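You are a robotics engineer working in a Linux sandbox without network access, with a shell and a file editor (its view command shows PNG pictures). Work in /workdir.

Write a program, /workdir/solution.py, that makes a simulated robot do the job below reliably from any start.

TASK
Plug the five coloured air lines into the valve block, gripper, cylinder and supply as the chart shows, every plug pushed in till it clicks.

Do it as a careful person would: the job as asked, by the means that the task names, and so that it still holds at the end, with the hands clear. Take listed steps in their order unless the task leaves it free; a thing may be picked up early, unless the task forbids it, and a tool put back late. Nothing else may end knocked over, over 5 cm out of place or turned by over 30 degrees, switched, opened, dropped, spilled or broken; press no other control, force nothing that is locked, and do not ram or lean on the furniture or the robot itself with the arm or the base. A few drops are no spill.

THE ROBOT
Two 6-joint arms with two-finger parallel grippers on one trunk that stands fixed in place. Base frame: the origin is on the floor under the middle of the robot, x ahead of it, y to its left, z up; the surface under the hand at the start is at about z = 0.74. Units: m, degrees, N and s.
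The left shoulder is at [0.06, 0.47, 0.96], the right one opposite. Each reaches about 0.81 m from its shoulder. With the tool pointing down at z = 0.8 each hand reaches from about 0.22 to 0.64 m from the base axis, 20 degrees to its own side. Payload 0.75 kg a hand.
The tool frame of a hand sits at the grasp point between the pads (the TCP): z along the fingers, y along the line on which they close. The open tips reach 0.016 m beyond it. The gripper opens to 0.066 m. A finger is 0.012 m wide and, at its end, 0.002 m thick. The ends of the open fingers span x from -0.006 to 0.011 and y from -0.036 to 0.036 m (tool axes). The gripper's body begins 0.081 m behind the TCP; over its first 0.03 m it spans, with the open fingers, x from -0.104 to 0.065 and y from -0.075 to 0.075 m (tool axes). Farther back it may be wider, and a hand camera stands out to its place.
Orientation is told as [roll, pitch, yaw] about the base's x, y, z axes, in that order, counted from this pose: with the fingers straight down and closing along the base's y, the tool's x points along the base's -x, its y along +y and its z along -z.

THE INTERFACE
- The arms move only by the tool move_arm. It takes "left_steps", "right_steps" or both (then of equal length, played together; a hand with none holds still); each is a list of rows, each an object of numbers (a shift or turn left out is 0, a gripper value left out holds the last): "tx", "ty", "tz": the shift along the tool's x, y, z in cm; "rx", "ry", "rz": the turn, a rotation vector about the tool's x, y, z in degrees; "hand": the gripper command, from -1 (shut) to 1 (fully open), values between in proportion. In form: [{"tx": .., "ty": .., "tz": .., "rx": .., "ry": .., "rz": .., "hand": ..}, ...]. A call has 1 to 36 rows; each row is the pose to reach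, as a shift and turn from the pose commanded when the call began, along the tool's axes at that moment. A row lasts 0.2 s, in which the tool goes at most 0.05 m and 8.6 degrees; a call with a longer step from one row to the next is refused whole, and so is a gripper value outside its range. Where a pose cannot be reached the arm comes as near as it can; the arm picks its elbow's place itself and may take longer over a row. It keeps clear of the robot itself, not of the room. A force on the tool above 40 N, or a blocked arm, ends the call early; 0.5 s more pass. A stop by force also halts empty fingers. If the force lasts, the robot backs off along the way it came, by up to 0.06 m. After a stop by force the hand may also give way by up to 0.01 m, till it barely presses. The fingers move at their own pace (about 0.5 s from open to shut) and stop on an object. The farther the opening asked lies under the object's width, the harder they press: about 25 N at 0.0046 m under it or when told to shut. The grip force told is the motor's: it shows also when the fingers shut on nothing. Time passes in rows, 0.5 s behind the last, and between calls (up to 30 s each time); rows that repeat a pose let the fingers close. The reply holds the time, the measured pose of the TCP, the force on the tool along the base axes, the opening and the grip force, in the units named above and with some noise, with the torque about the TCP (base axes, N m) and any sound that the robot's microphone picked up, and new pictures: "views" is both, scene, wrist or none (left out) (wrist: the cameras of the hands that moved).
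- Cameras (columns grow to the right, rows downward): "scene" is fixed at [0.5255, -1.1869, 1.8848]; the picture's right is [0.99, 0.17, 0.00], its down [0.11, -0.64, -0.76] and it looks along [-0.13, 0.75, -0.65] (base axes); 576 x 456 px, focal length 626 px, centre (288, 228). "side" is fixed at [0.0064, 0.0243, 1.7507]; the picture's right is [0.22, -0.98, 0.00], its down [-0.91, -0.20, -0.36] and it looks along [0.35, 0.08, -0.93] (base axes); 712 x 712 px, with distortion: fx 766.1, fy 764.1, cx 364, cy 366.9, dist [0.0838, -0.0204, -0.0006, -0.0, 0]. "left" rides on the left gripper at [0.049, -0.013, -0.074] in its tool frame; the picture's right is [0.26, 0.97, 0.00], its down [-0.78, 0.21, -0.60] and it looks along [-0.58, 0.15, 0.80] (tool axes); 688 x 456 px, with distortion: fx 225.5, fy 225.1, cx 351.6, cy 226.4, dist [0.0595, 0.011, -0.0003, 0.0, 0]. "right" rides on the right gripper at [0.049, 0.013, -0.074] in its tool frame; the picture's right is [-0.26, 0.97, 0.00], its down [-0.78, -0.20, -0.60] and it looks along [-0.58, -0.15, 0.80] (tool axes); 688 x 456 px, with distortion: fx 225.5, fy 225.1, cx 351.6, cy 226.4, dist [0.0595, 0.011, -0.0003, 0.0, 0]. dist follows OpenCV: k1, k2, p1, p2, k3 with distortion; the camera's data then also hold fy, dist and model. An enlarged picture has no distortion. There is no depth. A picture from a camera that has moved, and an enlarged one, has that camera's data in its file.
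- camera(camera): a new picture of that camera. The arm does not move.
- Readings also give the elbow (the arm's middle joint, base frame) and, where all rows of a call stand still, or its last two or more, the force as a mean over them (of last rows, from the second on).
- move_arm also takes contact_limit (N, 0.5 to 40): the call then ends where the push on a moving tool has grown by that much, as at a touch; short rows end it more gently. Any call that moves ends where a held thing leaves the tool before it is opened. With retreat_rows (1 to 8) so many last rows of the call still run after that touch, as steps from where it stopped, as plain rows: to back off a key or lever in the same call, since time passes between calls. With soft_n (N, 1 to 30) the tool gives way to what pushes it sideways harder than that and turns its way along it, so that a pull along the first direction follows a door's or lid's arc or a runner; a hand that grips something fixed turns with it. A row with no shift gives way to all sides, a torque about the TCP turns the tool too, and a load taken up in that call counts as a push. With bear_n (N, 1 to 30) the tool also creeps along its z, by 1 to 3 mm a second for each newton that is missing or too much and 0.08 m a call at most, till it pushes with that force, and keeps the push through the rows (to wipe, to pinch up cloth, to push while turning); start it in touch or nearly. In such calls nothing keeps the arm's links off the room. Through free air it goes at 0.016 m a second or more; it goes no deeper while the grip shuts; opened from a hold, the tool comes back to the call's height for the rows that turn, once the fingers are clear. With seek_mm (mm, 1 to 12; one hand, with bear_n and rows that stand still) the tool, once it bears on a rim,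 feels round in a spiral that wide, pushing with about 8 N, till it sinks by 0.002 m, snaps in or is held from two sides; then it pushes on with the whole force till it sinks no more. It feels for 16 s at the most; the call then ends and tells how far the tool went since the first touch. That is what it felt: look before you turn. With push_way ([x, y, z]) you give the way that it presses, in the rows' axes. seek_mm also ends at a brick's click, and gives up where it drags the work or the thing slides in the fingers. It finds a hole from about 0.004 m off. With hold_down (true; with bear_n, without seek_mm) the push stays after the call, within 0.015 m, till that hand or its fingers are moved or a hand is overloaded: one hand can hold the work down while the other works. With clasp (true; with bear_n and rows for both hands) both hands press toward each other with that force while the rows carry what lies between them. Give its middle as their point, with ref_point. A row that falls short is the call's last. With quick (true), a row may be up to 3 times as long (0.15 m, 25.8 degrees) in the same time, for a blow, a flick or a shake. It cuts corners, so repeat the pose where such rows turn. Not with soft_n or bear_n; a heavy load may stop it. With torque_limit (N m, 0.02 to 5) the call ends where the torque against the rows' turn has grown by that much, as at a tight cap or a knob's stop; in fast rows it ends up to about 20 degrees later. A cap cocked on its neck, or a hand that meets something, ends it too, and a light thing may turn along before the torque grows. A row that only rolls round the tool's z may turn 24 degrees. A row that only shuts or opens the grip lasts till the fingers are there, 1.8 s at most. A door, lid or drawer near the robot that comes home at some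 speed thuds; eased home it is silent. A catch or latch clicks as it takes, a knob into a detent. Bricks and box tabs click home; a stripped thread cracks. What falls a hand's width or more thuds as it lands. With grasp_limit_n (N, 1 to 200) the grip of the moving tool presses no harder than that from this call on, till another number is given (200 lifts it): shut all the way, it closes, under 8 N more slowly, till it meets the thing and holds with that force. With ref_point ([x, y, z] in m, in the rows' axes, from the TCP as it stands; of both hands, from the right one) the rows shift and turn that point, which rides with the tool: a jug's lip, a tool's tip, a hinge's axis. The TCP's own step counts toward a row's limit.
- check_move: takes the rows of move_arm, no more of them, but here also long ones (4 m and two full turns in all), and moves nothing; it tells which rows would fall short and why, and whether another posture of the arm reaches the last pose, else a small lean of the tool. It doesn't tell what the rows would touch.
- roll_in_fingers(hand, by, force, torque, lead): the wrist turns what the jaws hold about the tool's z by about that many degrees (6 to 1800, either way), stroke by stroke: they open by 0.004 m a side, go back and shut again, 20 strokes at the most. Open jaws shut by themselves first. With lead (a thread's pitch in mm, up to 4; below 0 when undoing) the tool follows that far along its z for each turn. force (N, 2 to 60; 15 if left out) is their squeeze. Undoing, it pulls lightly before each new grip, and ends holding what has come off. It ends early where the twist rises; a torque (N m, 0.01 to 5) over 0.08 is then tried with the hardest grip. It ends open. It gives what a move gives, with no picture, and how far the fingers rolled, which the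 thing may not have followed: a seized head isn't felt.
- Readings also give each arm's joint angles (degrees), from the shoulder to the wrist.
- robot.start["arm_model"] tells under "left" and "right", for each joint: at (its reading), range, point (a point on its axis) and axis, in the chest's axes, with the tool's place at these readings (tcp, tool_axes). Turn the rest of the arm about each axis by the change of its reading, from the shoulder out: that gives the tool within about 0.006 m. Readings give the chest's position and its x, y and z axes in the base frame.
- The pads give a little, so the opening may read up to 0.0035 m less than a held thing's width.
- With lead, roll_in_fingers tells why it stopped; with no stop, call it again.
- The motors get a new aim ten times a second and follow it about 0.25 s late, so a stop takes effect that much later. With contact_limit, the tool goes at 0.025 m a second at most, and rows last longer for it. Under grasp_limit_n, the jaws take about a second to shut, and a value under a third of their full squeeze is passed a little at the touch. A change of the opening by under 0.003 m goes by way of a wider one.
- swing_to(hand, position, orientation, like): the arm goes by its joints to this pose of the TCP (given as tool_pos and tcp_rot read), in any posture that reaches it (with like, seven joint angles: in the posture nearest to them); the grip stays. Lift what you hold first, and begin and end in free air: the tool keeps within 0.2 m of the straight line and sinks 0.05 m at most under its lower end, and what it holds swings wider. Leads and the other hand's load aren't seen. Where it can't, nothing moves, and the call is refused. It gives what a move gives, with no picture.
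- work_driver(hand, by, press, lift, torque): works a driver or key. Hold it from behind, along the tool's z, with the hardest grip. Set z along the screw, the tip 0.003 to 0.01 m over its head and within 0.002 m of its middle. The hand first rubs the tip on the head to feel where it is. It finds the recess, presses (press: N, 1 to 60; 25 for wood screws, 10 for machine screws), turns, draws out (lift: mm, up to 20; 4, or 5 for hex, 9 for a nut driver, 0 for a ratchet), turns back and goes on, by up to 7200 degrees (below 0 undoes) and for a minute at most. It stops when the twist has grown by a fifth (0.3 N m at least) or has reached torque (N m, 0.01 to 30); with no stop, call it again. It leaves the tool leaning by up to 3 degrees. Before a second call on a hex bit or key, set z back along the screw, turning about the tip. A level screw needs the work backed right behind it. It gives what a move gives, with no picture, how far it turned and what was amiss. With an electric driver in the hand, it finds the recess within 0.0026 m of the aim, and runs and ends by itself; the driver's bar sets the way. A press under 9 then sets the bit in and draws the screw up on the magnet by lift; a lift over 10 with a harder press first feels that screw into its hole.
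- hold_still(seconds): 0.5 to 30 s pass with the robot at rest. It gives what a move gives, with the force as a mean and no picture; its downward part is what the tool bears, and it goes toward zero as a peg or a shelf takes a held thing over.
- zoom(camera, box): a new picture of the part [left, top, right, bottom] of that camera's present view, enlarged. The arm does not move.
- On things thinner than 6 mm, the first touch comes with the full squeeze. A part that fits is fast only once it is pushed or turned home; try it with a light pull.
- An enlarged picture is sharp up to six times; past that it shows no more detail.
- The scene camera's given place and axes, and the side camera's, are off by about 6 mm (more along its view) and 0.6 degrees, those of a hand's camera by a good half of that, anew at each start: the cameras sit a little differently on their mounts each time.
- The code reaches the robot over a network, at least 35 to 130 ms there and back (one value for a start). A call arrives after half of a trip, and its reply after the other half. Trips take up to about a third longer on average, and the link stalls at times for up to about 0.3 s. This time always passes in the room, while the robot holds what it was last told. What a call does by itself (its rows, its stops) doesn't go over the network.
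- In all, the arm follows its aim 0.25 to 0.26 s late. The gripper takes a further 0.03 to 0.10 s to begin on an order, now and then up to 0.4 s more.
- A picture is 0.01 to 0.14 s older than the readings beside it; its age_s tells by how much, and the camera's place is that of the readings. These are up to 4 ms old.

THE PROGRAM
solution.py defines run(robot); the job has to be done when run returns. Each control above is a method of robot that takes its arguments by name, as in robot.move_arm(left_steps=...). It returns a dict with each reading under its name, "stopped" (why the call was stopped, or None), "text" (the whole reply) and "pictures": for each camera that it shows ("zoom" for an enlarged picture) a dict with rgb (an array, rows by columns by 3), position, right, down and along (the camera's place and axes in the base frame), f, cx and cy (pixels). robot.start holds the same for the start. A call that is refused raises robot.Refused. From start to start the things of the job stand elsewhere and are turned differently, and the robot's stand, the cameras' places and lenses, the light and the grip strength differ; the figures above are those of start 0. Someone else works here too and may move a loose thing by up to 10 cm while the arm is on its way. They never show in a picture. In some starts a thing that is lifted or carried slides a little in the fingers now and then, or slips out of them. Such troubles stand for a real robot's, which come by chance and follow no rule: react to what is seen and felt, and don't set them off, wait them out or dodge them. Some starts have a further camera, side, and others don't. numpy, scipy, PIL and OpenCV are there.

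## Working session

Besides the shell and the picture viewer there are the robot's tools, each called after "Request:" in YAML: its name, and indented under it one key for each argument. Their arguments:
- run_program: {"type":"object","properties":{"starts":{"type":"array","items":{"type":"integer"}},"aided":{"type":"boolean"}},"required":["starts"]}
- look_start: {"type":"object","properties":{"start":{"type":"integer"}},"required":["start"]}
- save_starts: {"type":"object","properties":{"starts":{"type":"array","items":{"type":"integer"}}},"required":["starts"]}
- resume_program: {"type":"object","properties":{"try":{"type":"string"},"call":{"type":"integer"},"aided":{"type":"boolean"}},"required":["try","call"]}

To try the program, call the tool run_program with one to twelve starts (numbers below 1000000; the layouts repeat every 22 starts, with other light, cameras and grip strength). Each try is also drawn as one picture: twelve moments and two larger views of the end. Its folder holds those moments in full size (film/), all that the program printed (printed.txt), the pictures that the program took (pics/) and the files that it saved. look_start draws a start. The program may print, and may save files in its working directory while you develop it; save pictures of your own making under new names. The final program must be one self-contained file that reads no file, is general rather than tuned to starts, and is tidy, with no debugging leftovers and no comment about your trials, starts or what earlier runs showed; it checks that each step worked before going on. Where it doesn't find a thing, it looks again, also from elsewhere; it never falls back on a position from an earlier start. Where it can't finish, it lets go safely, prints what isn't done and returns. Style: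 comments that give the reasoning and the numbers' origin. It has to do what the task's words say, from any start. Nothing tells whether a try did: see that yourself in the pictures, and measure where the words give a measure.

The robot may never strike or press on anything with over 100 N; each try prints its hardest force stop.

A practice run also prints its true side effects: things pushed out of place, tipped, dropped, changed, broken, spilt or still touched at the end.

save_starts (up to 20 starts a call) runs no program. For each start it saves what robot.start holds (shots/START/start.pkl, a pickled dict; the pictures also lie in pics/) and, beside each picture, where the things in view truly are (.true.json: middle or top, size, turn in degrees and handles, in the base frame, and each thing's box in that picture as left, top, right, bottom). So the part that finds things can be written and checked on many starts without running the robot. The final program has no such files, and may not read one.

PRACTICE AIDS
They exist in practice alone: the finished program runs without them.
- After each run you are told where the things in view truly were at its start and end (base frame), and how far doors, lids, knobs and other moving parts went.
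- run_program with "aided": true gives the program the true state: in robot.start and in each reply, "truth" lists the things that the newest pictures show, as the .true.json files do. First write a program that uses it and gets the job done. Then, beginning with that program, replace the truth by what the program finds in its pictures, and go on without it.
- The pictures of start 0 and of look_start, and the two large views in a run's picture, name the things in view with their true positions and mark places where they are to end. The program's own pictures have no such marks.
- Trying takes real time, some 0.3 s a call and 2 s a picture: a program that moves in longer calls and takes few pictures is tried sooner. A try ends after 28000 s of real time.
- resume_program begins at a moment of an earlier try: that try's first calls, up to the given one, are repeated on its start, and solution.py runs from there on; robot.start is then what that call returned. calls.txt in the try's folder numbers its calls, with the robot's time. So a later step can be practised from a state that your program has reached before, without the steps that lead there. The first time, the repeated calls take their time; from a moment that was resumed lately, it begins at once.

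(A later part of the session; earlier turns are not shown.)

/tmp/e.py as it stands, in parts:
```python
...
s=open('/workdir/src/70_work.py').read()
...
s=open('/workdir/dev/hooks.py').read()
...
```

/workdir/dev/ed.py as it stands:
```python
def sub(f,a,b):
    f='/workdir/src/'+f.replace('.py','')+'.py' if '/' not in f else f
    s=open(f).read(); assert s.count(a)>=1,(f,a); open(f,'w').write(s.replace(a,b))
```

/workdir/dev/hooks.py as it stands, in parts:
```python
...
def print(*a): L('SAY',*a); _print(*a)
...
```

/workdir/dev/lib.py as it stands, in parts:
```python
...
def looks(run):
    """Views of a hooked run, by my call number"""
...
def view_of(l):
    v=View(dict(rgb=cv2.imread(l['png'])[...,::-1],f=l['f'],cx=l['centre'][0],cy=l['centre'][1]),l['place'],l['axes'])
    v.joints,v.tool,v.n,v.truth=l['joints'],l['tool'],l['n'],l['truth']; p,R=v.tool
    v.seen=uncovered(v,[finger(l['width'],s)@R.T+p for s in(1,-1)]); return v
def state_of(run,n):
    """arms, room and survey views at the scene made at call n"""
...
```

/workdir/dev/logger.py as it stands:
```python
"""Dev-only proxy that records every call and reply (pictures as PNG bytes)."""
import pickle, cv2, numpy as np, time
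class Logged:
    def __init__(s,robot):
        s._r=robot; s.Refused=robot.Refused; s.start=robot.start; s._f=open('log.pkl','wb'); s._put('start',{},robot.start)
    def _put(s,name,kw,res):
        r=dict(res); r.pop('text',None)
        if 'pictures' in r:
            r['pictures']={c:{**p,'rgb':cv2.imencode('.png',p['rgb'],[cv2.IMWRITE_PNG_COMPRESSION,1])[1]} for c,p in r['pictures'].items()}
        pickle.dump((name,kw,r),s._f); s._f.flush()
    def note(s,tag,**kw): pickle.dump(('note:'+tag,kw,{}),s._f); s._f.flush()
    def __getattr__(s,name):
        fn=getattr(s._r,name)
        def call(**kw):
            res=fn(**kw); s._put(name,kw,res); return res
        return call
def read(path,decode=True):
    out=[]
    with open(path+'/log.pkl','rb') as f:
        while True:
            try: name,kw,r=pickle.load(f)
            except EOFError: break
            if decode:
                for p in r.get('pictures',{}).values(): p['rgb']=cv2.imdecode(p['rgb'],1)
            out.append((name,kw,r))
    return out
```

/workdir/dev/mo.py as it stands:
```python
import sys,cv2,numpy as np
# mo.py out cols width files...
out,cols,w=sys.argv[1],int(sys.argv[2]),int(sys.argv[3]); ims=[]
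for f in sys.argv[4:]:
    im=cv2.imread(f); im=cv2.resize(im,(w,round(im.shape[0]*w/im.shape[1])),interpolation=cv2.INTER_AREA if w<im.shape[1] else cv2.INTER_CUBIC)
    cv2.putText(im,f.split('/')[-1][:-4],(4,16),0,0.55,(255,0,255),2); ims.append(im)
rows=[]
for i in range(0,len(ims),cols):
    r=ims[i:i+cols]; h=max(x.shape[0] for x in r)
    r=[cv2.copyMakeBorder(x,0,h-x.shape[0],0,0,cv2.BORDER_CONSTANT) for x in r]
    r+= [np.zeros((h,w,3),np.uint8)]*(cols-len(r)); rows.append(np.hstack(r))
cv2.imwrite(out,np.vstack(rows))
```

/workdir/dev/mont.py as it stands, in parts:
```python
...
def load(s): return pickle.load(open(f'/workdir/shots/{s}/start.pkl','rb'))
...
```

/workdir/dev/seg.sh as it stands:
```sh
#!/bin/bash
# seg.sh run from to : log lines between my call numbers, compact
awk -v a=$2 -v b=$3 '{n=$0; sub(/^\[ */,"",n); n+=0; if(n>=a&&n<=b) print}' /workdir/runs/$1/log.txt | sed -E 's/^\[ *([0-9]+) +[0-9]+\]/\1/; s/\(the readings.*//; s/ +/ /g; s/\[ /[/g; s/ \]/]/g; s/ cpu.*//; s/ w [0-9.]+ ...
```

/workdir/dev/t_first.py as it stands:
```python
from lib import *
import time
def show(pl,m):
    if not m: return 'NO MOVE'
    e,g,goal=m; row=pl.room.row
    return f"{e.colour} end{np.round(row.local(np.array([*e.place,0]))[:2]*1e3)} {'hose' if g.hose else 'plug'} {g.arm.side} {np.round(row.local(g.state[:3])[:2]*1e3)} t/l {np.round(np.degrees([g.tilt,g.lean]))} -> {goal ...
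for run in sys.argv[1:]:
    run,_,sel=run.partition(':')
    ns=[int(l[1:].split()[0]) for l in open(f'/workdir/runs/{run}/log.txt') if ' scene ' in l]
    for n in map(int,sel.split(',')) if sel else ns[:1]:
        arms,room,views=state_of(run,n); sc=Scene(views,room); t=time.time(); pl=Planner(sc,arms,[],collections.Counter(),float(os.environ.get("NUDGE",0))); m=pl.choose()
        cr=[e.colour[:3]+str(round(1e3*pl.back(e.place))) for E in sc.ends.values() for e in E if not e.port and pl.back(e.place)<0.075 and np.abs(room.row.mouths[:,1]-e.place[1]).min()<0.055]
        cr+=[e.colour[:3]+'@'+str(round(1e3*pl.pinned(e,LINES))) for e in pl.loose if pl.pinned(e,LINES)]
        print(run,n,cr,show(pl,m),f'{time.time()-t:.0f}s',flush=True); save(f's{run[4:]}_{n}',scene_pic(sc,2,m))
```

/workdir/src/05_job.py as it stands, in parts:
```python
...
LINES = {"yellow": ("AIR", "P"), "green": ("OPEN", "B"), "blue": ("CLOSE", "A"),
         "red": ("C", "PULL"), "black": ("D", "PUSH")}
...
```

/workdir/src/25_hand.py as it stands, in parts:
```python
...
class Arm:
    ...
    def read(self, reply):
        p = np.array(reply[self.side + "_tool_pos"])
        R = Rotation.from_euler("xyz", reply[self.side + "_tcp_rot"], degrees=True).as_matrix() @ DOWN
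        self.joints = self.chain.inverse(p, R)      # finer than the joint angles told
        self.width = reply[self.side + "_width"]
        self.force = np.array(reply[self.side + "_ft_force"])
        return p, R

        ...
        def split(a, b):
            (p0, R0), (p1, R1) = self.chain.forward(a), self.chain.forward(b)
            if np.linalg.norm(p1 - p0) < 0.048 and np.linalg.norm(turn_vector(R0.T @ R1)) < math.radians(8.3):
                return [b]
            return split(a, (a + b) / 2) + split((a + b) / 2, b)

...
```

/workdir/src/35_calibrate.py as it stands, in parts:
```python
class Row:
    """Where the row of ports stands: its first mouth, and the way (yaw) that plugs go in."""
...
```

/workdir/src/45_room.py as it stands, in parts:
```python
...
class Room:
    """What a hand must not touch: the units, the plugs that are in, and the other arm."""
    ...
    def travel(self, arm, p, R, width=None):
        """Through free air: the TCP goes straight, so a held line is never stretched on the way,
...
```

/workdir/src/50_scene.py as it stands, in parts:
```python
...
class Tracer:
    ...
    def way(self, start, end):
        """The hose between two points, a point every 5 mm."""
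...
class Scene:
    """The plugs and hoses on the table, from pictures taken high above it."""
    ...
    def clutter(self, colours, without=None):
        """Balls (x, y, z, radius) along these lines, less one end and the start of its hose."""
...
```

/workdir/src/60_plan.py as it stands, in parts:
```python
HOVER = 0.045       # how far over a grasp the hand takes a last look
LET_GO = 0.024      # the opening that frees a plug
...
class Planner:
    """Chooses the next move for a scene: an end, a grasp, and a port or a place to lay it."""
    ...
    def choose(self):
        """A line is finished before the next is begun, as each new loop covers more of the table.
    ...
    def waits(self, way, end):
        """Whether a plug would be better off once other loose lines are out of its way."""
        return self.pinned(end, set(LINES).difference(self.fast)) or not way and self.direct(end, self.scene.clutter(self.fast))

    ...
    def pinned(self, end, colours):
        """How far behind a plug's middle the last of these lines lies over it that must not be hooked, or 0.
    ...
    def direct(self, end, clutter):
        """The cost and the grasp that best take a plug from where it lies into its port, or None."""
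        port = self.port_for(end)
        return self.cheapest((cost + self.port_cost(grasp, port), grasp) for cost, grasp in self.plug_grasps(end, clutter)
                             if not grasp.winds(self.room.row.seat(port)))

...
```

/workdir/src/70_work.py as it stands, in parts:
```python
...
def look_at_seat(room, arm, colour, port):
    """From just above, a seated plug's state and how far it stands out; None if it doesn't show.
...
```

View /workdir/v/a.png

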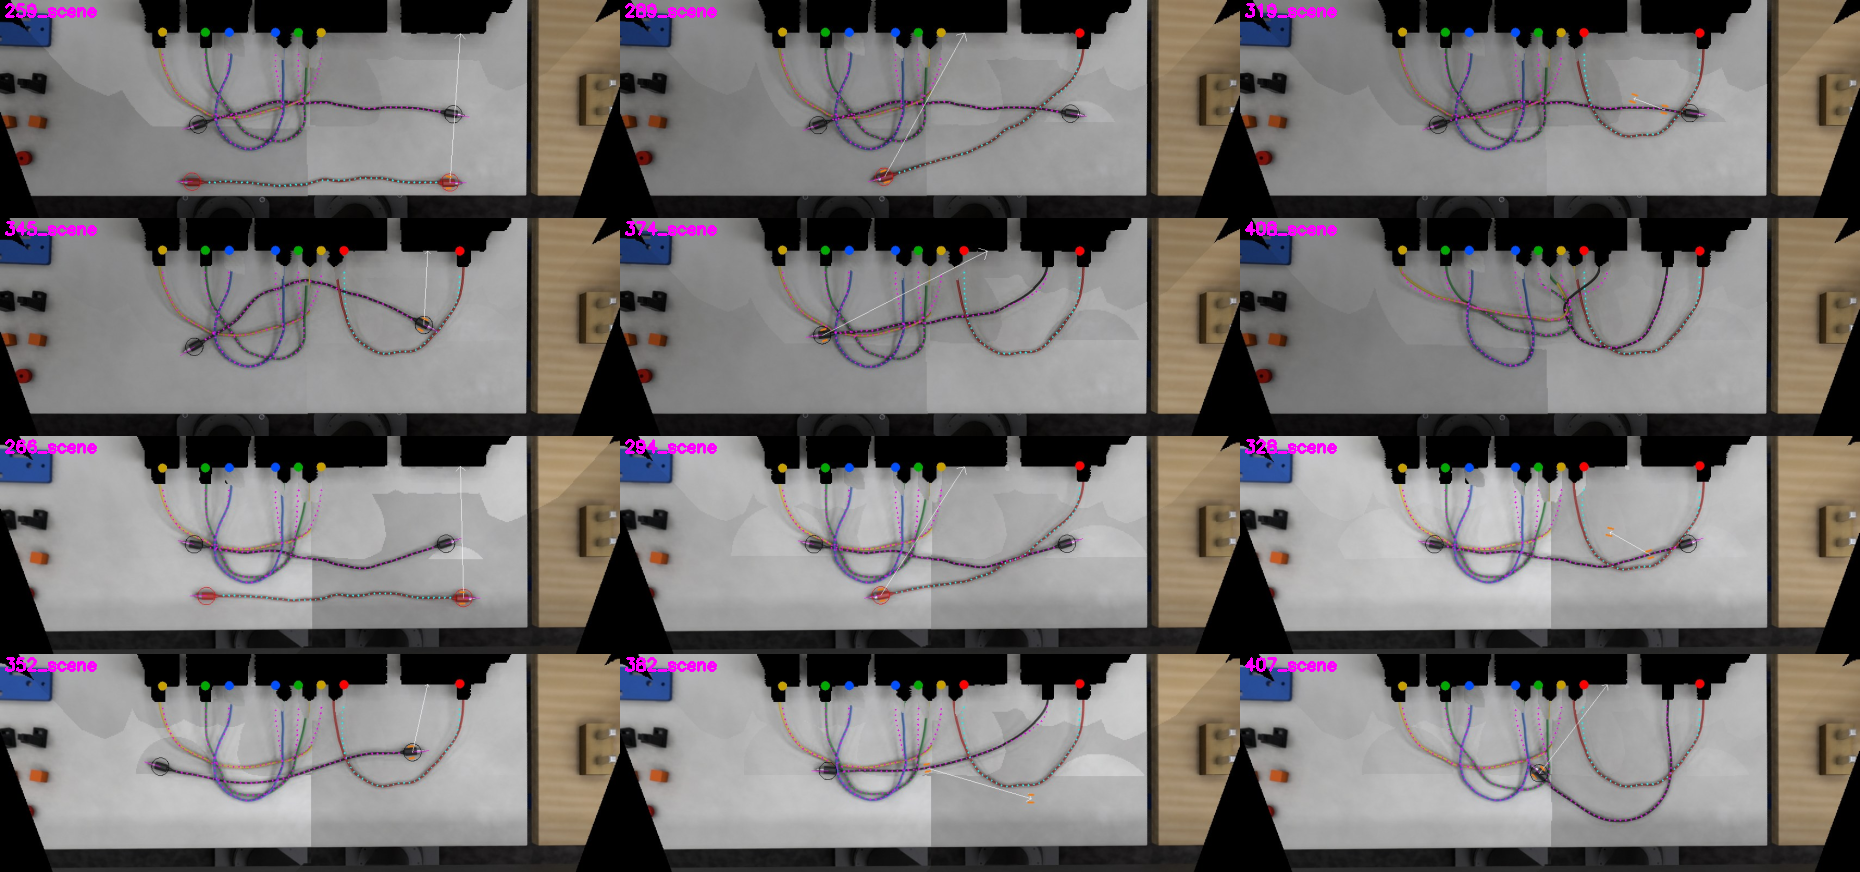

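```bash
cd /workdir/dev; cat > /tmp/e1.py <<'E'
import sys; sys.path.insert(0,'/workdir/dev')
from ed import sub
sub('60_plan','''            cost = sum(8 if self.waits(way, end) else way[0] if way else 2 for way, end in ways)
''','''            cost = sum(self.trouble(*pair) for pair in ways)
''')
sub('60_plan','''    def waits(self, way, end):
        """Whether a plug would be better off once other loose lines are out of its way."""
        return self.pinned(end, set(LINES).difference(self.fast)) or not way and self.direct(end, self.scene.clutter(self.fast))
''','''    def trouble(self, way, end):
        """How much a plug speaks against taking its line now. It should wait for loose lines that
        are in its way. Under a finished loop or out of reach, waiting does it no good."""
        if self.pinned(end, set(LINES).difference(self.fast)) or not way and self.direct(end, self.scene.clutter(self.fast)):
            return 8
        return 0 if self.pinned(end, self.fast) else way[0] if way else 2
''')
E
python3 /tmp/e1.py; grep -h "MOVE red.*PULL" ../runs/032_start115/log.txt | cut -c1-40;  python3 t_first.py 033_start135:259 033_start137:266 032_start115:$(grep -h "MOVE red.*PULL" ../runs/032_start115/log.txt | sed -E 's/\[ *([0-9]+).*/\1/'); ./seg.sh 033_start132 226 236; ./seg.sh 033_start132 270 305 | grep -E "push|port|at "
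```

```text
[247   379] MOVE red plug right [-242.  
033_start135 259 ['bla@197'] black end[-149. -535.] plug right [-149. -535.] t/l [20.  0.] -> PUSH 0s
033_start137 266 ['bla@163'] black end[-143. -520.] plug right [-143. -520.] t/l [20.  0.] -> PUSH 0s
032_start115 247 ['bla@161'] black end[-143. -522.] plug right [-143. -522.] t/l [20.  0.] -> PUSH 0s
226 scene [219, 221, 224, 226] yel:LL430 gre:SS435 blu:SS435 red:LL425 bla:LL435
226 MOVE yellow plug left [-129.8 44.8] 92 t/l [20. 0.] w/a [22. -3.] -> AIR
228 grip 24.00 -> 23.90 tip z 294.76 F [5.4 0.5 5.1]
230 hover like 0.98 share 0.90 moved [-0.7 0.3 -0.1] [0.5 -0.3 0.8] vs truth [5.6 -6.2 -0.1]
231 settle [-0.5 1.2 -0.1] F [2.5 -1.3 4.9]
232 settle [-0.5 0.6 0.3] F [1.9 -2.7 7.7]
233 STOP stopped in row 1 (left hand): the force on the tool passed its limit at 40 N 
233 grip 0.00 -> 17.40 tip z 4.29 F [-0.2 0.1 -4.8]
234 grip 22.00 -> 21.70 tip z 4.39 F [-0.9 0.4 -0.2]
234 SAY Trying again, as the fingers did not close on the yellow plug alone.
270 at [6.1 -0.3 -0.8] F [-20.4 3.3 5.6]
271 at [7.3 -0.1 -0.7] F [-22.6 4. 1.7]
272 at [9.3 -0.2 -0.4] F [-20. 2.1 0.2]
273 at [9.3 -0.2 -0.4] F [0.2 -0.8 -1.5]
273 pushed True
296 port P fit 0.96 [-0. 1.5 0.]
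297 push from [-3.1 -0. -0.5] [-0.2 0.2 0.1]
298 at [1.4 0. -0.3] F [-11.4 11.7 3.]
299 at [3.8 -0.2 -0.3] F [-16.3 11.5 3.6]
300 at [6.2 -0.3 -0.5] F [-15.6 7.3 4.4]
301 at [9.8 -0.2 -0.4] F [-15.6 5.2 2.9]
302 at [10.2 0.1 -0.5] F [5. -7.5 -0.9]
302 pushed True
```

```bash
cd /workdir; python3 - <<'E'
import glob,re,numpy as np
rows=[]
for f in sorted(glob.glob('runs/03[0-3]_start*/log.txt')):
    for l in open(f):
        m=re.search(r'seat (\w+) share ([\d.]+) port (-?[\d.]+) (None|\((?:np.float64\()?(-?[\d.]+)).* truth x ([\d.]+|nan)',l)
        if m: rows.append((f.split('/')[1],l[1:5],m[1],float(m[2]),float(m[3]),None if m[4]=='None' else float(m[5]),float(m[6])))
print(len(rows)); sh=np.array([r[3] for r in rows]); print(np.percentile(sh,[0,0.5,1,5,25,50]))
print([r for r in rows if r[3]<0.5])
o=np.array([r[5] for r in rows if r[5] is not None]); print(np.percentile(o,[0,1,5,50,95,99,100]))
print([r for r in rows if r[5] is not None and r[5]>1.2]); print('portfit<0.6',sum(r[4]<0.6 for r in rows))
E
```

```text
488
[0.4     0.59915 0.6587  0.7     0.88    0.9    ]
[('030_start58', '396 ', 'A', 0.4, 0.95, -0.2, 488.0)]
[-1.5   -1.4   -1.    -0.2    1.4    2.126  3.1  ]
[('030_start47', '980 ', 'D', 0.72, 0.96, 1.3, 538.0), ('030_start58', '379 ', 'AIR', 0.89, 0.94, 1.9, 486.0), ('030_start64', '498 ', 'B', 0.89, 0.95, 1.5, 539.0), ('030_start78', '479 ', 'P', 0.9, 0.94, 1.3, 538.0), ('030_start78', '481 ', 'C', 0.91, 0.95, 1.3, 539.0), ('031_start79', '445 ', 'OPEN', 0.9, 0.96, 1.3, 538.0), ('031_start79', '453 ', 'P', 0.82, 0.94, 1.5, 538.0), ('031_start83', '483 ', 'OPEN', 0.91, 0.95, 1.3, 538.0), ('031_start86', '426 ', 'P', 0.82, 0.93, 1.5, 539.0), ('032_start114', '428 ', 'B', 0.89, 0.95, 2.0, 538.0), ('032_start116', '557 ', 'B', 0.9, 0.95, 2.4, 537.0), ('032_start116',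 '570 ', 'P', 0.91, 0.94, 1.5, 538.0), ('032_start116', '583 ', 'C', 0.9, 0.95, 1.6, 539.0), ('032_start120', '445 ', 'C', 0.9, 0.96, 1.3, 488.0), ('032_start121', '423 ', 'OPEN', 0.9, 0.93, 1.6, 538.0), ('032_start121', '440 ', 'B', 0.9, 0.95, 3.1, 538.0), ('032_start121', '451 ', 'B', 0.89, 0.96, 2.3, 539.0), ('032_start121', '462 ', 'B', 0.89, 0.95, 1.4, 539.0), ('032_start122', '448 ', 'A', 0.9, 0.96, 1.6, 538.0), ('032_start126', '684 ', 'AIR', 0.9, 0.95, 2.6, 536.0), ('032_start126', '707 ', 'C', 0.89, 0.95, 2.9, 538.0), ('032_start126', '718 ', 'C', 0.89, 0.96, 1.7, 539.0), ('032_start126', '731 ', 'C', 0.9, 0.95, 1.7, 539.0), ('033_start132', '465 ', 'AIR', 0.9, 0.94, 2.0, 488.0), ('033_start138', '413 ', 'C', 0.9, 0.95, 1.5, 539.0), ('033_start138', '425 ', 'C', 0.91, 0.95, 1.5, 539.0), ('033_start140', '430 ', 'P', 0.85, 0.94, 2.1, 539.0), ('033_start140', '441 ', 'P', 0.85, 0.94, 2.0, 539.0), ('033_start140', '452 ', 'P', 0.87, 0.94, 1.4, 539.0), ('033_start140', '455 ', 'C', 0.9, 0.96, 1.7, 538.0), ('033_start140', '466 ', 'C', 0.91, 0.95, 1.4, 539.0), ('033_start143', '412 ', 'AIR', 0.9, 0.95, 1.3, 538.0), ('033_start143', '435 ', 'P', 0.9, 0.95, 1.6, 538.0), ('033_start148', '481 ', 'C', 0.84, 0.94, 1.7, 539.0)]
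portfit<0.6 0
```

```bash
cd /workdir/dev; grep -h " seat " ../runs/032_start121/log.txt ../runs/033_start140/log.txt | sed -E 's/np.float64//; s/ +/ /g' | cut -c1-120; python3 mo.py ../v/a.png 3 600 ../runs/032_start121/dbg/{440,462}_seat.jpg ../runs/033_start140/dbg/430_seat.jpg ../runs/032_start126/dbg/707_seat.jpg ../runs/030_start58/dbg/396_seat.jpg ../runs/033_start132/dbg/465_seat.jpg
```

```text
[421 591] seat AIR share 0.90 port 0.95 ((1.1), [1.0, -0.0, -2.0], [-0.8, -0.3, 0.0]) truth x 539.00
[423 593] seat OPEN share 0.90 port 0.93 ((1.6), [1.0, -0.0, 23.0], [-1.0, 0.1, 0.0]) truth x 538.00
[434 604] seat OPEN share 0.89 port 0.94 ((0.8), [1.0, -0.0, 23.0], [-1.0, -0.1, 0.0]) truth x 539.00
[436 606] seat CLOSE share 0.90 port 0.95 ((0.4), [-1.0, -0.0, -1.0], [-0.7, -0.3, 0.0]) truth x 539.00
[438 607] seat A share 0.91 port 0.95 ((0.9), [1.0, -0.0, -2.0], [-0.7, 0.0, 0.0]) truth x 539.00
[440 609] seat B share 0.90 port 0.95 ((3.1), [-0.0, -0.0, 23.0], [0.0, 0.7, 0.0]) truth x 538.00
[451 620] seat B share 0.89 port 0.96 ((2.3), [-0.0, -0.0, 23.0], [0.0, 0.5, 0.0]) truth x 539.00
[462 631] seat B share 0.89 port 0.95 ((1.4), [-0.0, -0.0, 24.0], [-0.4, 0.7, 0.0]) truth x 539.00
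[464 633] seat P share 0.90 port 0.94 ((1.0), [-0.0, -1.0, 23.0], [0.4, 0.0, 0.0]) truth x 539.00
[467 641] seat C share 0.91 port 0.95 ((0.7), [0.0, -0.0, 3.0], [0.0, -0.3, 0.0]) truth x 539.00
[469 642] seat D share 0.79 port 0.96 ((-0.5), [0.0, 0.0, -2.0], [-0.7, -0.4, 0.0]) truth x 539.00
[471 644] seat PUSH share 0.77 port 0.96 ((-0.5), [-0.0, 0.0, 24.0], [-0.5, -0.4, 0.0]) truth x 539.00
[473 646] seat PULL share 0.91 port 0.96 ((0.2), [-0.0, 0.0, -1.0], [-0.5, -0.2, 0.0]) truth x 538.00
[420 589] seat AIR share 0.90 port 0.95 ((-0.5), [1.0, -0.0, -2.0], [-0.7, -0.3, 0.0]) truth x 539.00
[422 591] seat OPEN share 0.90 port 0.96 ((-0.0), [2.0, -0.0, -2.0], [-0.2, 0.2, 0.0]) truth x 539.00
[424 592] seat CLOSE share 0.90 port 0.96 ((0.7), [0.0, -0.0, -2.0], [-0.5, 0.2, 0.0]) truth x 538.00
[426 594] seat A share 0.89 port 0.96 ((-0.3), [0.0, -0.0, -3.0], [0.2, 1.0, 0.0]) truth x 539.00
[428 596] seat B share 0.88 port 0.95 ((0.6), [1.0, -0.0, -1.0], [0.3, 1.3, 0.0]) truth x 539.00
[430 598] seat P share 0.85 port 0.94 ((2.1), [1.0, -0.0, 24.0], [0.8, 1.3, 0.0]) truth x 539.00
[441 608] seat P share 0.85 port 0.94 ((2.0), [1.0, -0.0, 23.0], [1.2, 1.3, 0.0]) truth x 539.00
[452 619] seat P share 0.87 port 0.94 ((1.4), [0.0, -0.0, -3.0], [0.8, 1.3, 0.0]) truth x 539.00
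[455 627] seat C share 0.90 port 0.96 ((1.7), [1.0, -0.0, 3.0], [-0.0, -0.0, 0.0]) truth x 538.00
[466 638] seat C share 0.91 port 0.95 ((1.4), [1.0, -0.0, 3.0], [-0.0, 0.2, 0.0]) truth x 539.00
[477 649] seat C share 0.91 port 0.96 ((1.1), [1.0, -0.0, 2.0], [0.0, -0.0, 0.0]) truth x 539.00
[479 650] seat D share 0.71 port 0.96 ((0.3), [1.0, 0.0, 0.0], [-0.9, 0.3, 0.0]) truth x 539.00
[481 652] seat PUSH share 0.70 port 0.94 ((0.6), [1.0, 0.0, 24.0], [-0.9, -0.1, 0.0]) truth x 538.00
[483 654] seat PULL share 0.91 port 0.96 ((-0.6), [1.0, 0.0, -0.0], [-1.0, -0.4, 0.0]) truth x 539.00
```

View /workdir/v/a.png

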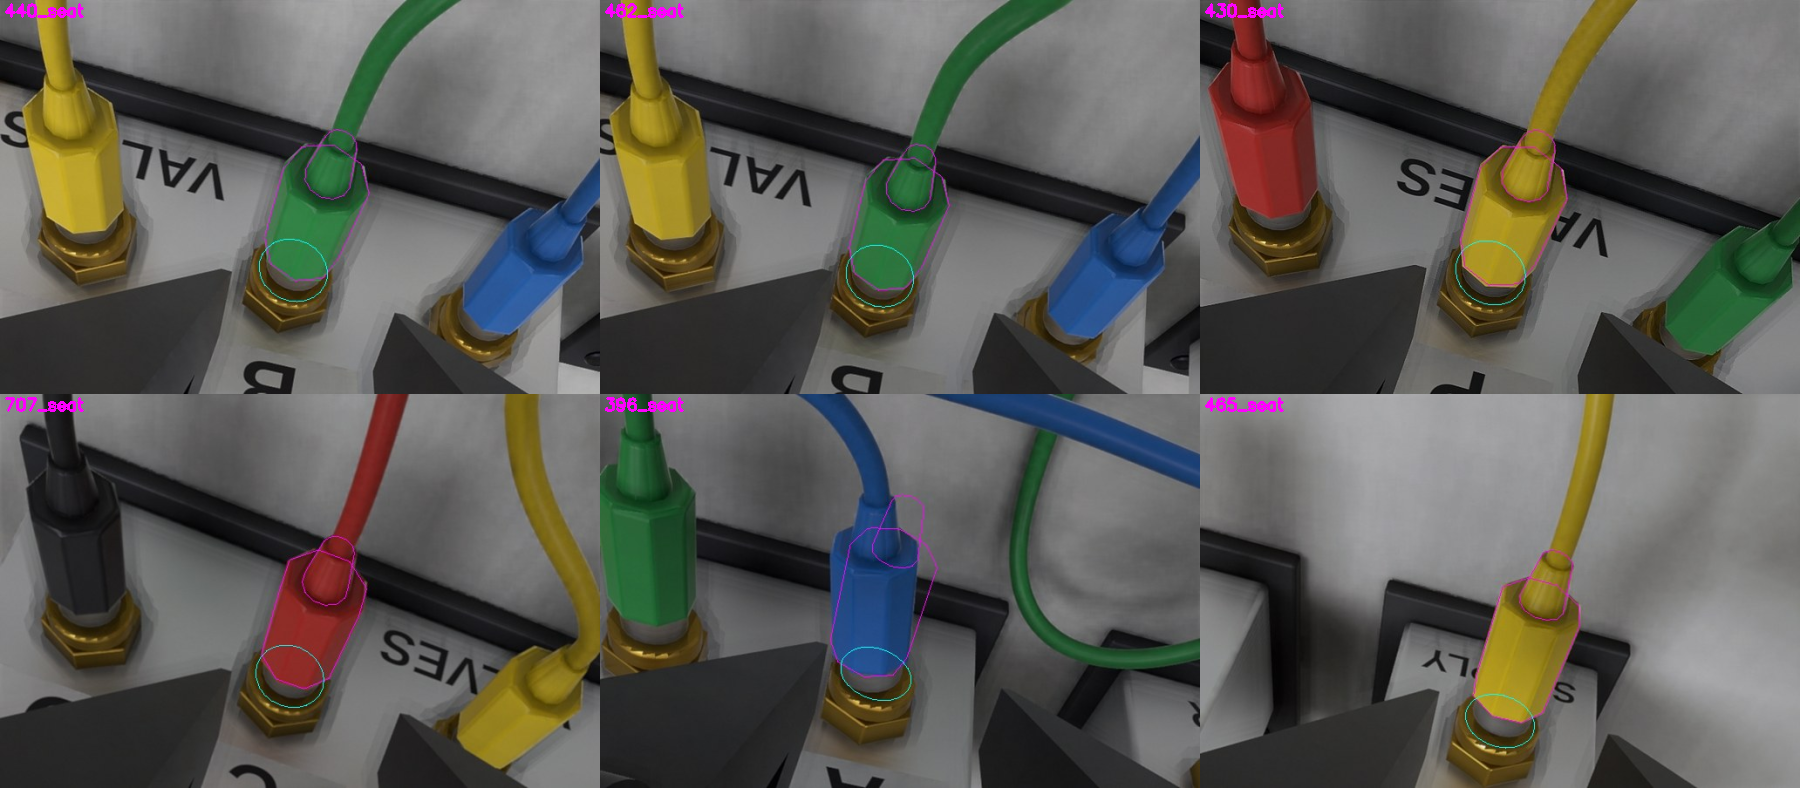

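```bash
cd /workdir/dev; cat > /tmp/e1.py <<'E'
import sys; sys.path.insert(0,'/workdir/dev')
from ed import sub
sub('70_work','''np.array([0.003, 0.002, 0.0001, 0.03, 0.03, 0.1]),''','''np.array([0.003, 0.002, 0.0001, 0.08, 0.03, 0.1]),''')
sub('70_work','''        room.travel(arm, p - HOVER * R[:, 2], R, LET_GO)
        seen = look_at_seat(room, arm, colour, port)
        if seen is None''','''        for aside in (0, 0.015, -0.015):    # a hose may arch over it
            room.travel(arm, p + R @ [0, aside, -HOVER - abs(aside)], R, LET_GO)
            seen = look_at_seat(room, arm, colour, port)
            if seen:
                break
        if seen is None''')
E
python3 /tmp/e1.py; cat > /tmp/t.py <<'E'
import sys; sys.path.insert(0,'/workdir/dev')
from lib import *
import re
class A:
    def look(s,b): return s.v
_f=fit_outline; fits=[]
def fit_outline(*a):
    r=_f(*a); fits.append(r); return r
for run in ('030_start58','032_start121','033_start140','033_start143'):
    L=open(f'/workdir/runs/{run}/log.txt').read().splitlines(); LK=looks(run)
    n0=[int(l[1:].split()[0]) for l in L if ' scene ' in l][-1]
    S=pickle.load(open(f'/workdir/runs/{run}/dbg/{n0:03d}_state.pkl','rb')); room=Room(); room.row=Row(*S['row']); o=[]
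    for l in L:
        m=re.search(r'seat (\w+) share ([\d.]+) port \S+ \(np.float64\((-?[\d.]+)',l)
        if m:
            a=A(); a.v=view_of(LK[int(l[1:].split()[0])]); col=next(c for c in LINES if m[1] in LINES[c])
            r=look_at_seat(room,a,col,m[1]); o.append(f"{m[1]}:{m[2]}>{max(f[1] for f in fits[-6:]):.2f},{m[3]}>{r[1]*1e3:.1f}")
    print(run,' '.join(o))
E
python3 /tmp/t.py
```

```text
Traceback (most recent call last):
  File "/tmp/t.py", line 17, in <module>
    r=look_at_seat(room,a,col,m[1]); o.append(f"{m[1]}:{m[2]}>{max(f[1] for f in fits[-6:]):.2f},{m[3]}>{r[1]*1e3:.1f}")
                                                               ~~~^^^^^^^^^^^^^^^^^^^^^^^^^
ValueError: max() iterable argument is empty
```

```bash
cd /workdir/dev; sed -i 's/^for run in/import lib; lib.fit_outline=fit_outline\nfor run in/' /tmp/t.py; python3 /tmp/t.py
```

```text
030_start58 AIR:0.89>0.89,1.9>1.9 AIR:0.90>0.90,-0.7>-0.6 OPEN:0.90>0.90,-0.7>-0.7 CLOSE:0.53>0.88,-0.5>-0.6 A:0.40>0.87,-0.2>-0.0 B:0.90>0.90,-0.6>-0.6 P:0.89>0.88,-0.1>-0.2 C:0.90>0.90,-0.9>-0.9 D:0.67>0.71,-0.5>-0.5 PUSH:0.74>0.74,-0.8>-0.8 PULL:0.90>0.90,-0.1>0.1
032_start121 AIR:0.90>0.90,1.1>1.1 OPEN:0.90>0.90,1.6>1.5 OPEN:0.89>0.89,0.8>0.9 CLOSE:0.90>0.90,0.4>0.4 A:0.91>0.91,0.9>0.9 B:0.90>0.90,3.1>3.1 B:0.89>0.89,2.3>2.3 B:0.89>0.88,1.4>1.5 P:0.90>0.90,1.0>1.0 C:0.91>0.91,0.7>0.6 D:0.79>0.79,-0.5>-0.5 PUSH:0.77>0.77,-0.5>-0.5 PULL:0.91>0.91,0.2>0.2
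033_start140 AIR:0.90>0.90,-0.5>-0.5 OPEN:0.90>0.90,-0.0>-0.0 CLOSE:0.90>0.90,0.7>0.7 A:0.89>0.90,-0.3>-0.3 B:0.88>0.89,0.6>0.7 P:0.85>0.85,2.1>2.2 P:0.85>0.85,2.0>2.0 P:0.87>0.88,1.4>1.2 C:0.90>0.90,1.7>1.5 C:0.91>0.91,1.4>1.4 C:0.91>0.91,1.1>1.1 D:0.71>0.71,0.3>0.3 PUSH:0.70>0.70,0.6>0.6 PULL:0.91>0.91,-0.6>-0.6
033_start143 AIR:0.90>0.90,1.3>1.2 AIR:0.90>0.90,-0.5>-0.4 OPEN:0.88>0.88,0.2>0.1 CLOSE:0.90>0.90,0.6>0.6 A:0.91>0.91,1.1>1.0 B:0.88>0.89,0.9>1.0 P:0.90>0.90,1.6>1.7 P:0.90>0.90,0.1>0.1 C:0.91>0.91,0.9>0.9 D:0.65>0.65,0.2>0.2 PUSH:0.71>0.71,-0.8>-0.8 PULL:0.90>0.90,-0.2>-0.2
```

```bash
cd /workdir; cat dev/build.py; awk 'length>128 {print FILENAME":"FNR": "length}' src/*.py | tr '\n' ' '; python3 -c "import pyflakes" 2>&1; grep -n "clicked" src/*.py dev/hooks.py | cut -c1-120
```

```text
"""build.py [dev [extra.py]] : src/*.py -> solution.py; with dev the hooks are appended"""
import glob,sys,re
s=''.join(open(f).read().rstrip('\n')+'\n\n\n' for f in sorted(glob.glob('/workdir/src/*.py')))
s=re.sub(r'\n{4,}','\n\n\n',s).rstrip('\n')+'\n'
if len(sys.argv)>1:
    s+='\n\n'+open('/workdir/dev/hooks.py').read()
    for f in sys.argv[2:]: s+='\n\n'+open(f).read()
compile(s,'solution.py','exec'); open('/workdir/solution.py','w').write(s); print(len(s.splitlines()),'lines')
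src/40_plugs.py:11: 135 src/45_room.py:59: 134 src/50_scene.py:128: 140 src/50_scene.py:198: 136 src/55_survey.py:11: 131 src/55_survey.py:25: 131 src/60_plan.py:83: 139 src/60_plan.py:120: 130 src/60_plan.py:126: 135 src/60_plan.py:130: 129 src/60_plan.py:137: 140 src/60_plan.py:207: 134 src/60_plan.py:219: 134 src/60_plan.py:237: 136 src/60_plan.py:264: 129 src/60_plan.py:291: 132 src/60_plan.py:303: 130 src/60_plan.py:311: 145 src/70_work.py:38: 133 src/70_work.py:42: 136 src/70_work.py:177: 129 Traceback (most recent call last):
  File "<string>", line 1, in <module>
    import pyflakes
ModuleNotFoundError: No module named 'pyflakes'
src/25_hand.py:69:        self.clicked = False                        # whether a latch was heard since this was reset
src/25_hand.py:184:            self.clicked |= "snap" in reply.get("heard", "")
src/45_room.py:19:        self.seated = set()     # ports whose plugs have clicked
src/50_scene.py:160:        # A plug that has clicked but doesn't show is taken to be hidden, unless it lies elsewhere.
src/70_work.py:115:    aim, arm.clicked = p.copy(), False
src/70_work.py:127:        if arm.clicked or stopped or force > 10 and depth() < 0.002:    # the last: on the rim
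src/70_work.py:130:    return arm.clicked
src/70_work.py:195:    """Look closely at a plug that has clicked, and press it home again if a hose has tugged it back.
src/80_run.py:78:    print("Not done: " + ", ".join(missing) + "." if missing else "All ten plugs have clicked in and ar
```

```bash
cd /workdir; for f in src/*.py; do diff -q $f bak/011/$(basename $f) >/dev/null || echo "changed since 011: $f"; done; diff src/70_work.py bak/011/70_work.py | head -30; grep -n "def trouble" src/60_plan.py; awk 'length>128 {print FILENAME":"FNR": "$0}' src/*.py | cut -c5-
```

```text
changed since 011: src/60_plan.py
changed since 011: src/70_work.py
173c173
<     state, share = max((fit_outline(sights, plug_parts, start, np.array([0.003, 0.002, 0.0001, 0.08, 0.03, 0.1]),
---
>     state, share = max((fit_outline(sights, plug_parts, start, np.array([0.003, 0.002, 0.0001, 0.03, 0.03, 0.1]),
201,205c201,202
<         for aside in (0, 0.015, -0.015):    # a hose may arch over it
<             room.travel(arm, p + R @ [0, aside, -HOVER - abs(aside)], R, LET_GO)
<             seen = look_at_seat(room, arm, colour, port)
<             if seen:
<                 break
---
>         room.travel(arm, p - HOVER * R[:, 2], R, LET_GO)
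>         seen = look_at_seat(room, arm, colour, port)
151:    def trouble(self, way, end):
40_plugs.py:11:     return (hue_near(view.rgb, *HUES[colour]) * ramp(saturation(view.rgb), 0.1, 0.45 if colour == "green" else 0.6)).astype(np.float32)
45_room.py:59:                 joints = arm.joints_for(start + t * (p - start) + math.sin(math.pi * t) * np.array([-back, 0, up]), arm.pose(even)[1])
50_scene.py:128:         spots = row.mouth(port) + np.array([[-back, side, 0] for back in (0.022, 0.027, 0.032) for side in (-0.002, 0, 0.002)]) @ row.axes.T
50_scene.py:198:                                   for x, radius in ((-0.019, 0.004), (-0.009, 0.007), (-0.003, 0.007), (0.004, 0.007), (0.018, 0.004))])
55_survey.py:11:     for x, y, tilt in ((0.32, 0.14, 36), (0.27, 0.14, 40), (0.33, 0.24, 32), (0.33, 0.06, 32), (0.36, 0.16, 42), (0.25, 0.28, 40)):
55_survey.py:25:     for back, y, z, yaw, tilt, lean in random.uniform([0.07, -0.05, 0.87, -95, 0, -30], [0.24, 0.42, 0.98, 95, 40, 30], (1500, 6)):
60_plan.py:83:             clearance = min(room.clearance(arm, p - back * R[:, 2], R, width) for back, width in ((0, 0.013), (0, LET_GO), (0.02, LET_GO)))
60_plan.py:120:         move = self.first_shift(end for end in self.loose if end.overhangs or self.cramped(end) and not self.direct(end, NOTHING))
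60_plan.py:126:             ways = sorted(((self.direct(end, self.scene.clutter(LINES, end)), end) for end in ends), key=lambda pair: self.rank(*pair))
60_plan.py:130:             cost -= 30 * ramp(min(self.scene.inland[self.scene.cell(end.tail)] for end in ends), 0.025, 0.015)    # about to fall
60_plan.py:137:                          if (self.pinned(end, self.fast) if other is end else self.cramped(other, PORTS if other is end.other else [port]))]
60_plan.py:207:             holds = [Grasp(grasp.arm, grasp.state, grasp.tilt + pitch, 0, 0.022, grasp.along).hold() for pitch in np.radians([-5, 5])]
60_plan.py:219:         for arm, tilt, lean in itertools.product(self.arms, np.radians([20, 12, 28, 36]), np.radians([0, 10, -10, 20, -20, 28, -28])):
60_plan.py:237:         for arm, flip, tilt, lean in itertools.product(self.arms, (0, math.pi), np.radians([5, 20]), np.radians([0, 12, -12, 22, -22])):
60_plan.py:264:         return any(self.port_cost(grasp, port) < math.inf and grasp.reachable() and grasp.arm.chain.stretch(*grasp.pose()) < 0.95
60_plan.py:291:         return np.minimum(self.scene.inland[self.scene.cell(points)], self.room.row.origin[1] + SMALL_PARTS - 0.01 - points[..., 1])
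60_plan.py:303:                 costs += ((apart < 0.008) * np.where(fast | (balls[nearest, 2] > HOSE_Z + 0.008), RISKY, 5 if over else 1)).max(0)
60_plan.py:311:         goals = self.room.row.world(np.array(list(itertools.product(np.arange(-0.27, -0.07, 0.015), np.arange(-0.62, 0.09, 0.015), [0]))))[:, :2]
70_work.py:38:                                     np.array([0.0015, 0.0004, 0.0015, 0.015, 0.07, 0.1]), (0.004, 0.003, 0.002, 0.001, 0.001, 0.001))
70_work.py:42:         other = fit(best([x, 0, z, 0, pitch, 0] for x in (0, 0.005, -0.005) for z in (0, 0.003, -0.003) for pitch in (0, 0.3, -0.3))[0])
70_work.py:177:     pixel, fit = port_near(view, brass(view.rgb), mouth, 0.004, view.seen * uncovered(view, plug_parts(state, (BODY, STEEL[0]))))
```

```bash
cd /workdir/dev; mkdir -p ../bak/012; cp ../src/*.py ../bak/012/; cat > t_reg.py <<'E'
"""t_reg.py out : the planner's choices on a fixed set of logged scenes"""
from lib import *
o=open(sys.argv[1],'w')
for d in sorted(glob.glob('/workdir/runs/033_start*')):
    run=os.path.basename(d); ns=[int(l[1:].split()[0]) for l in open(d+'/log.txt') if ' scene ' in l]
    for n in (ns[0],ns[3],ns[-5],ns[-4]):
        arms,room,views=state_of(run,n); sc=Scene(views,room); m=Planner(sc,arms,[],collections.Counter(),0).choose()
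        e,g,goal=m
        print(run,n,e.colour,g.arm.side,g.hose,np.round(g.state*1e3),round(g.tilt,3),round(g.lean,3),g.width,g.along,goal if isinstance(goal,str) else np.round(goal*1e3),file=o,flush=True)
E
time python3 t_reg.py /tmp/reg_a.txt; wc -l /tmp/reg_a.txt
```

```text
48 /tmp/reg_a.txt
real	2m40.630s
user	2m38.698s
sys	0m3.323s
```

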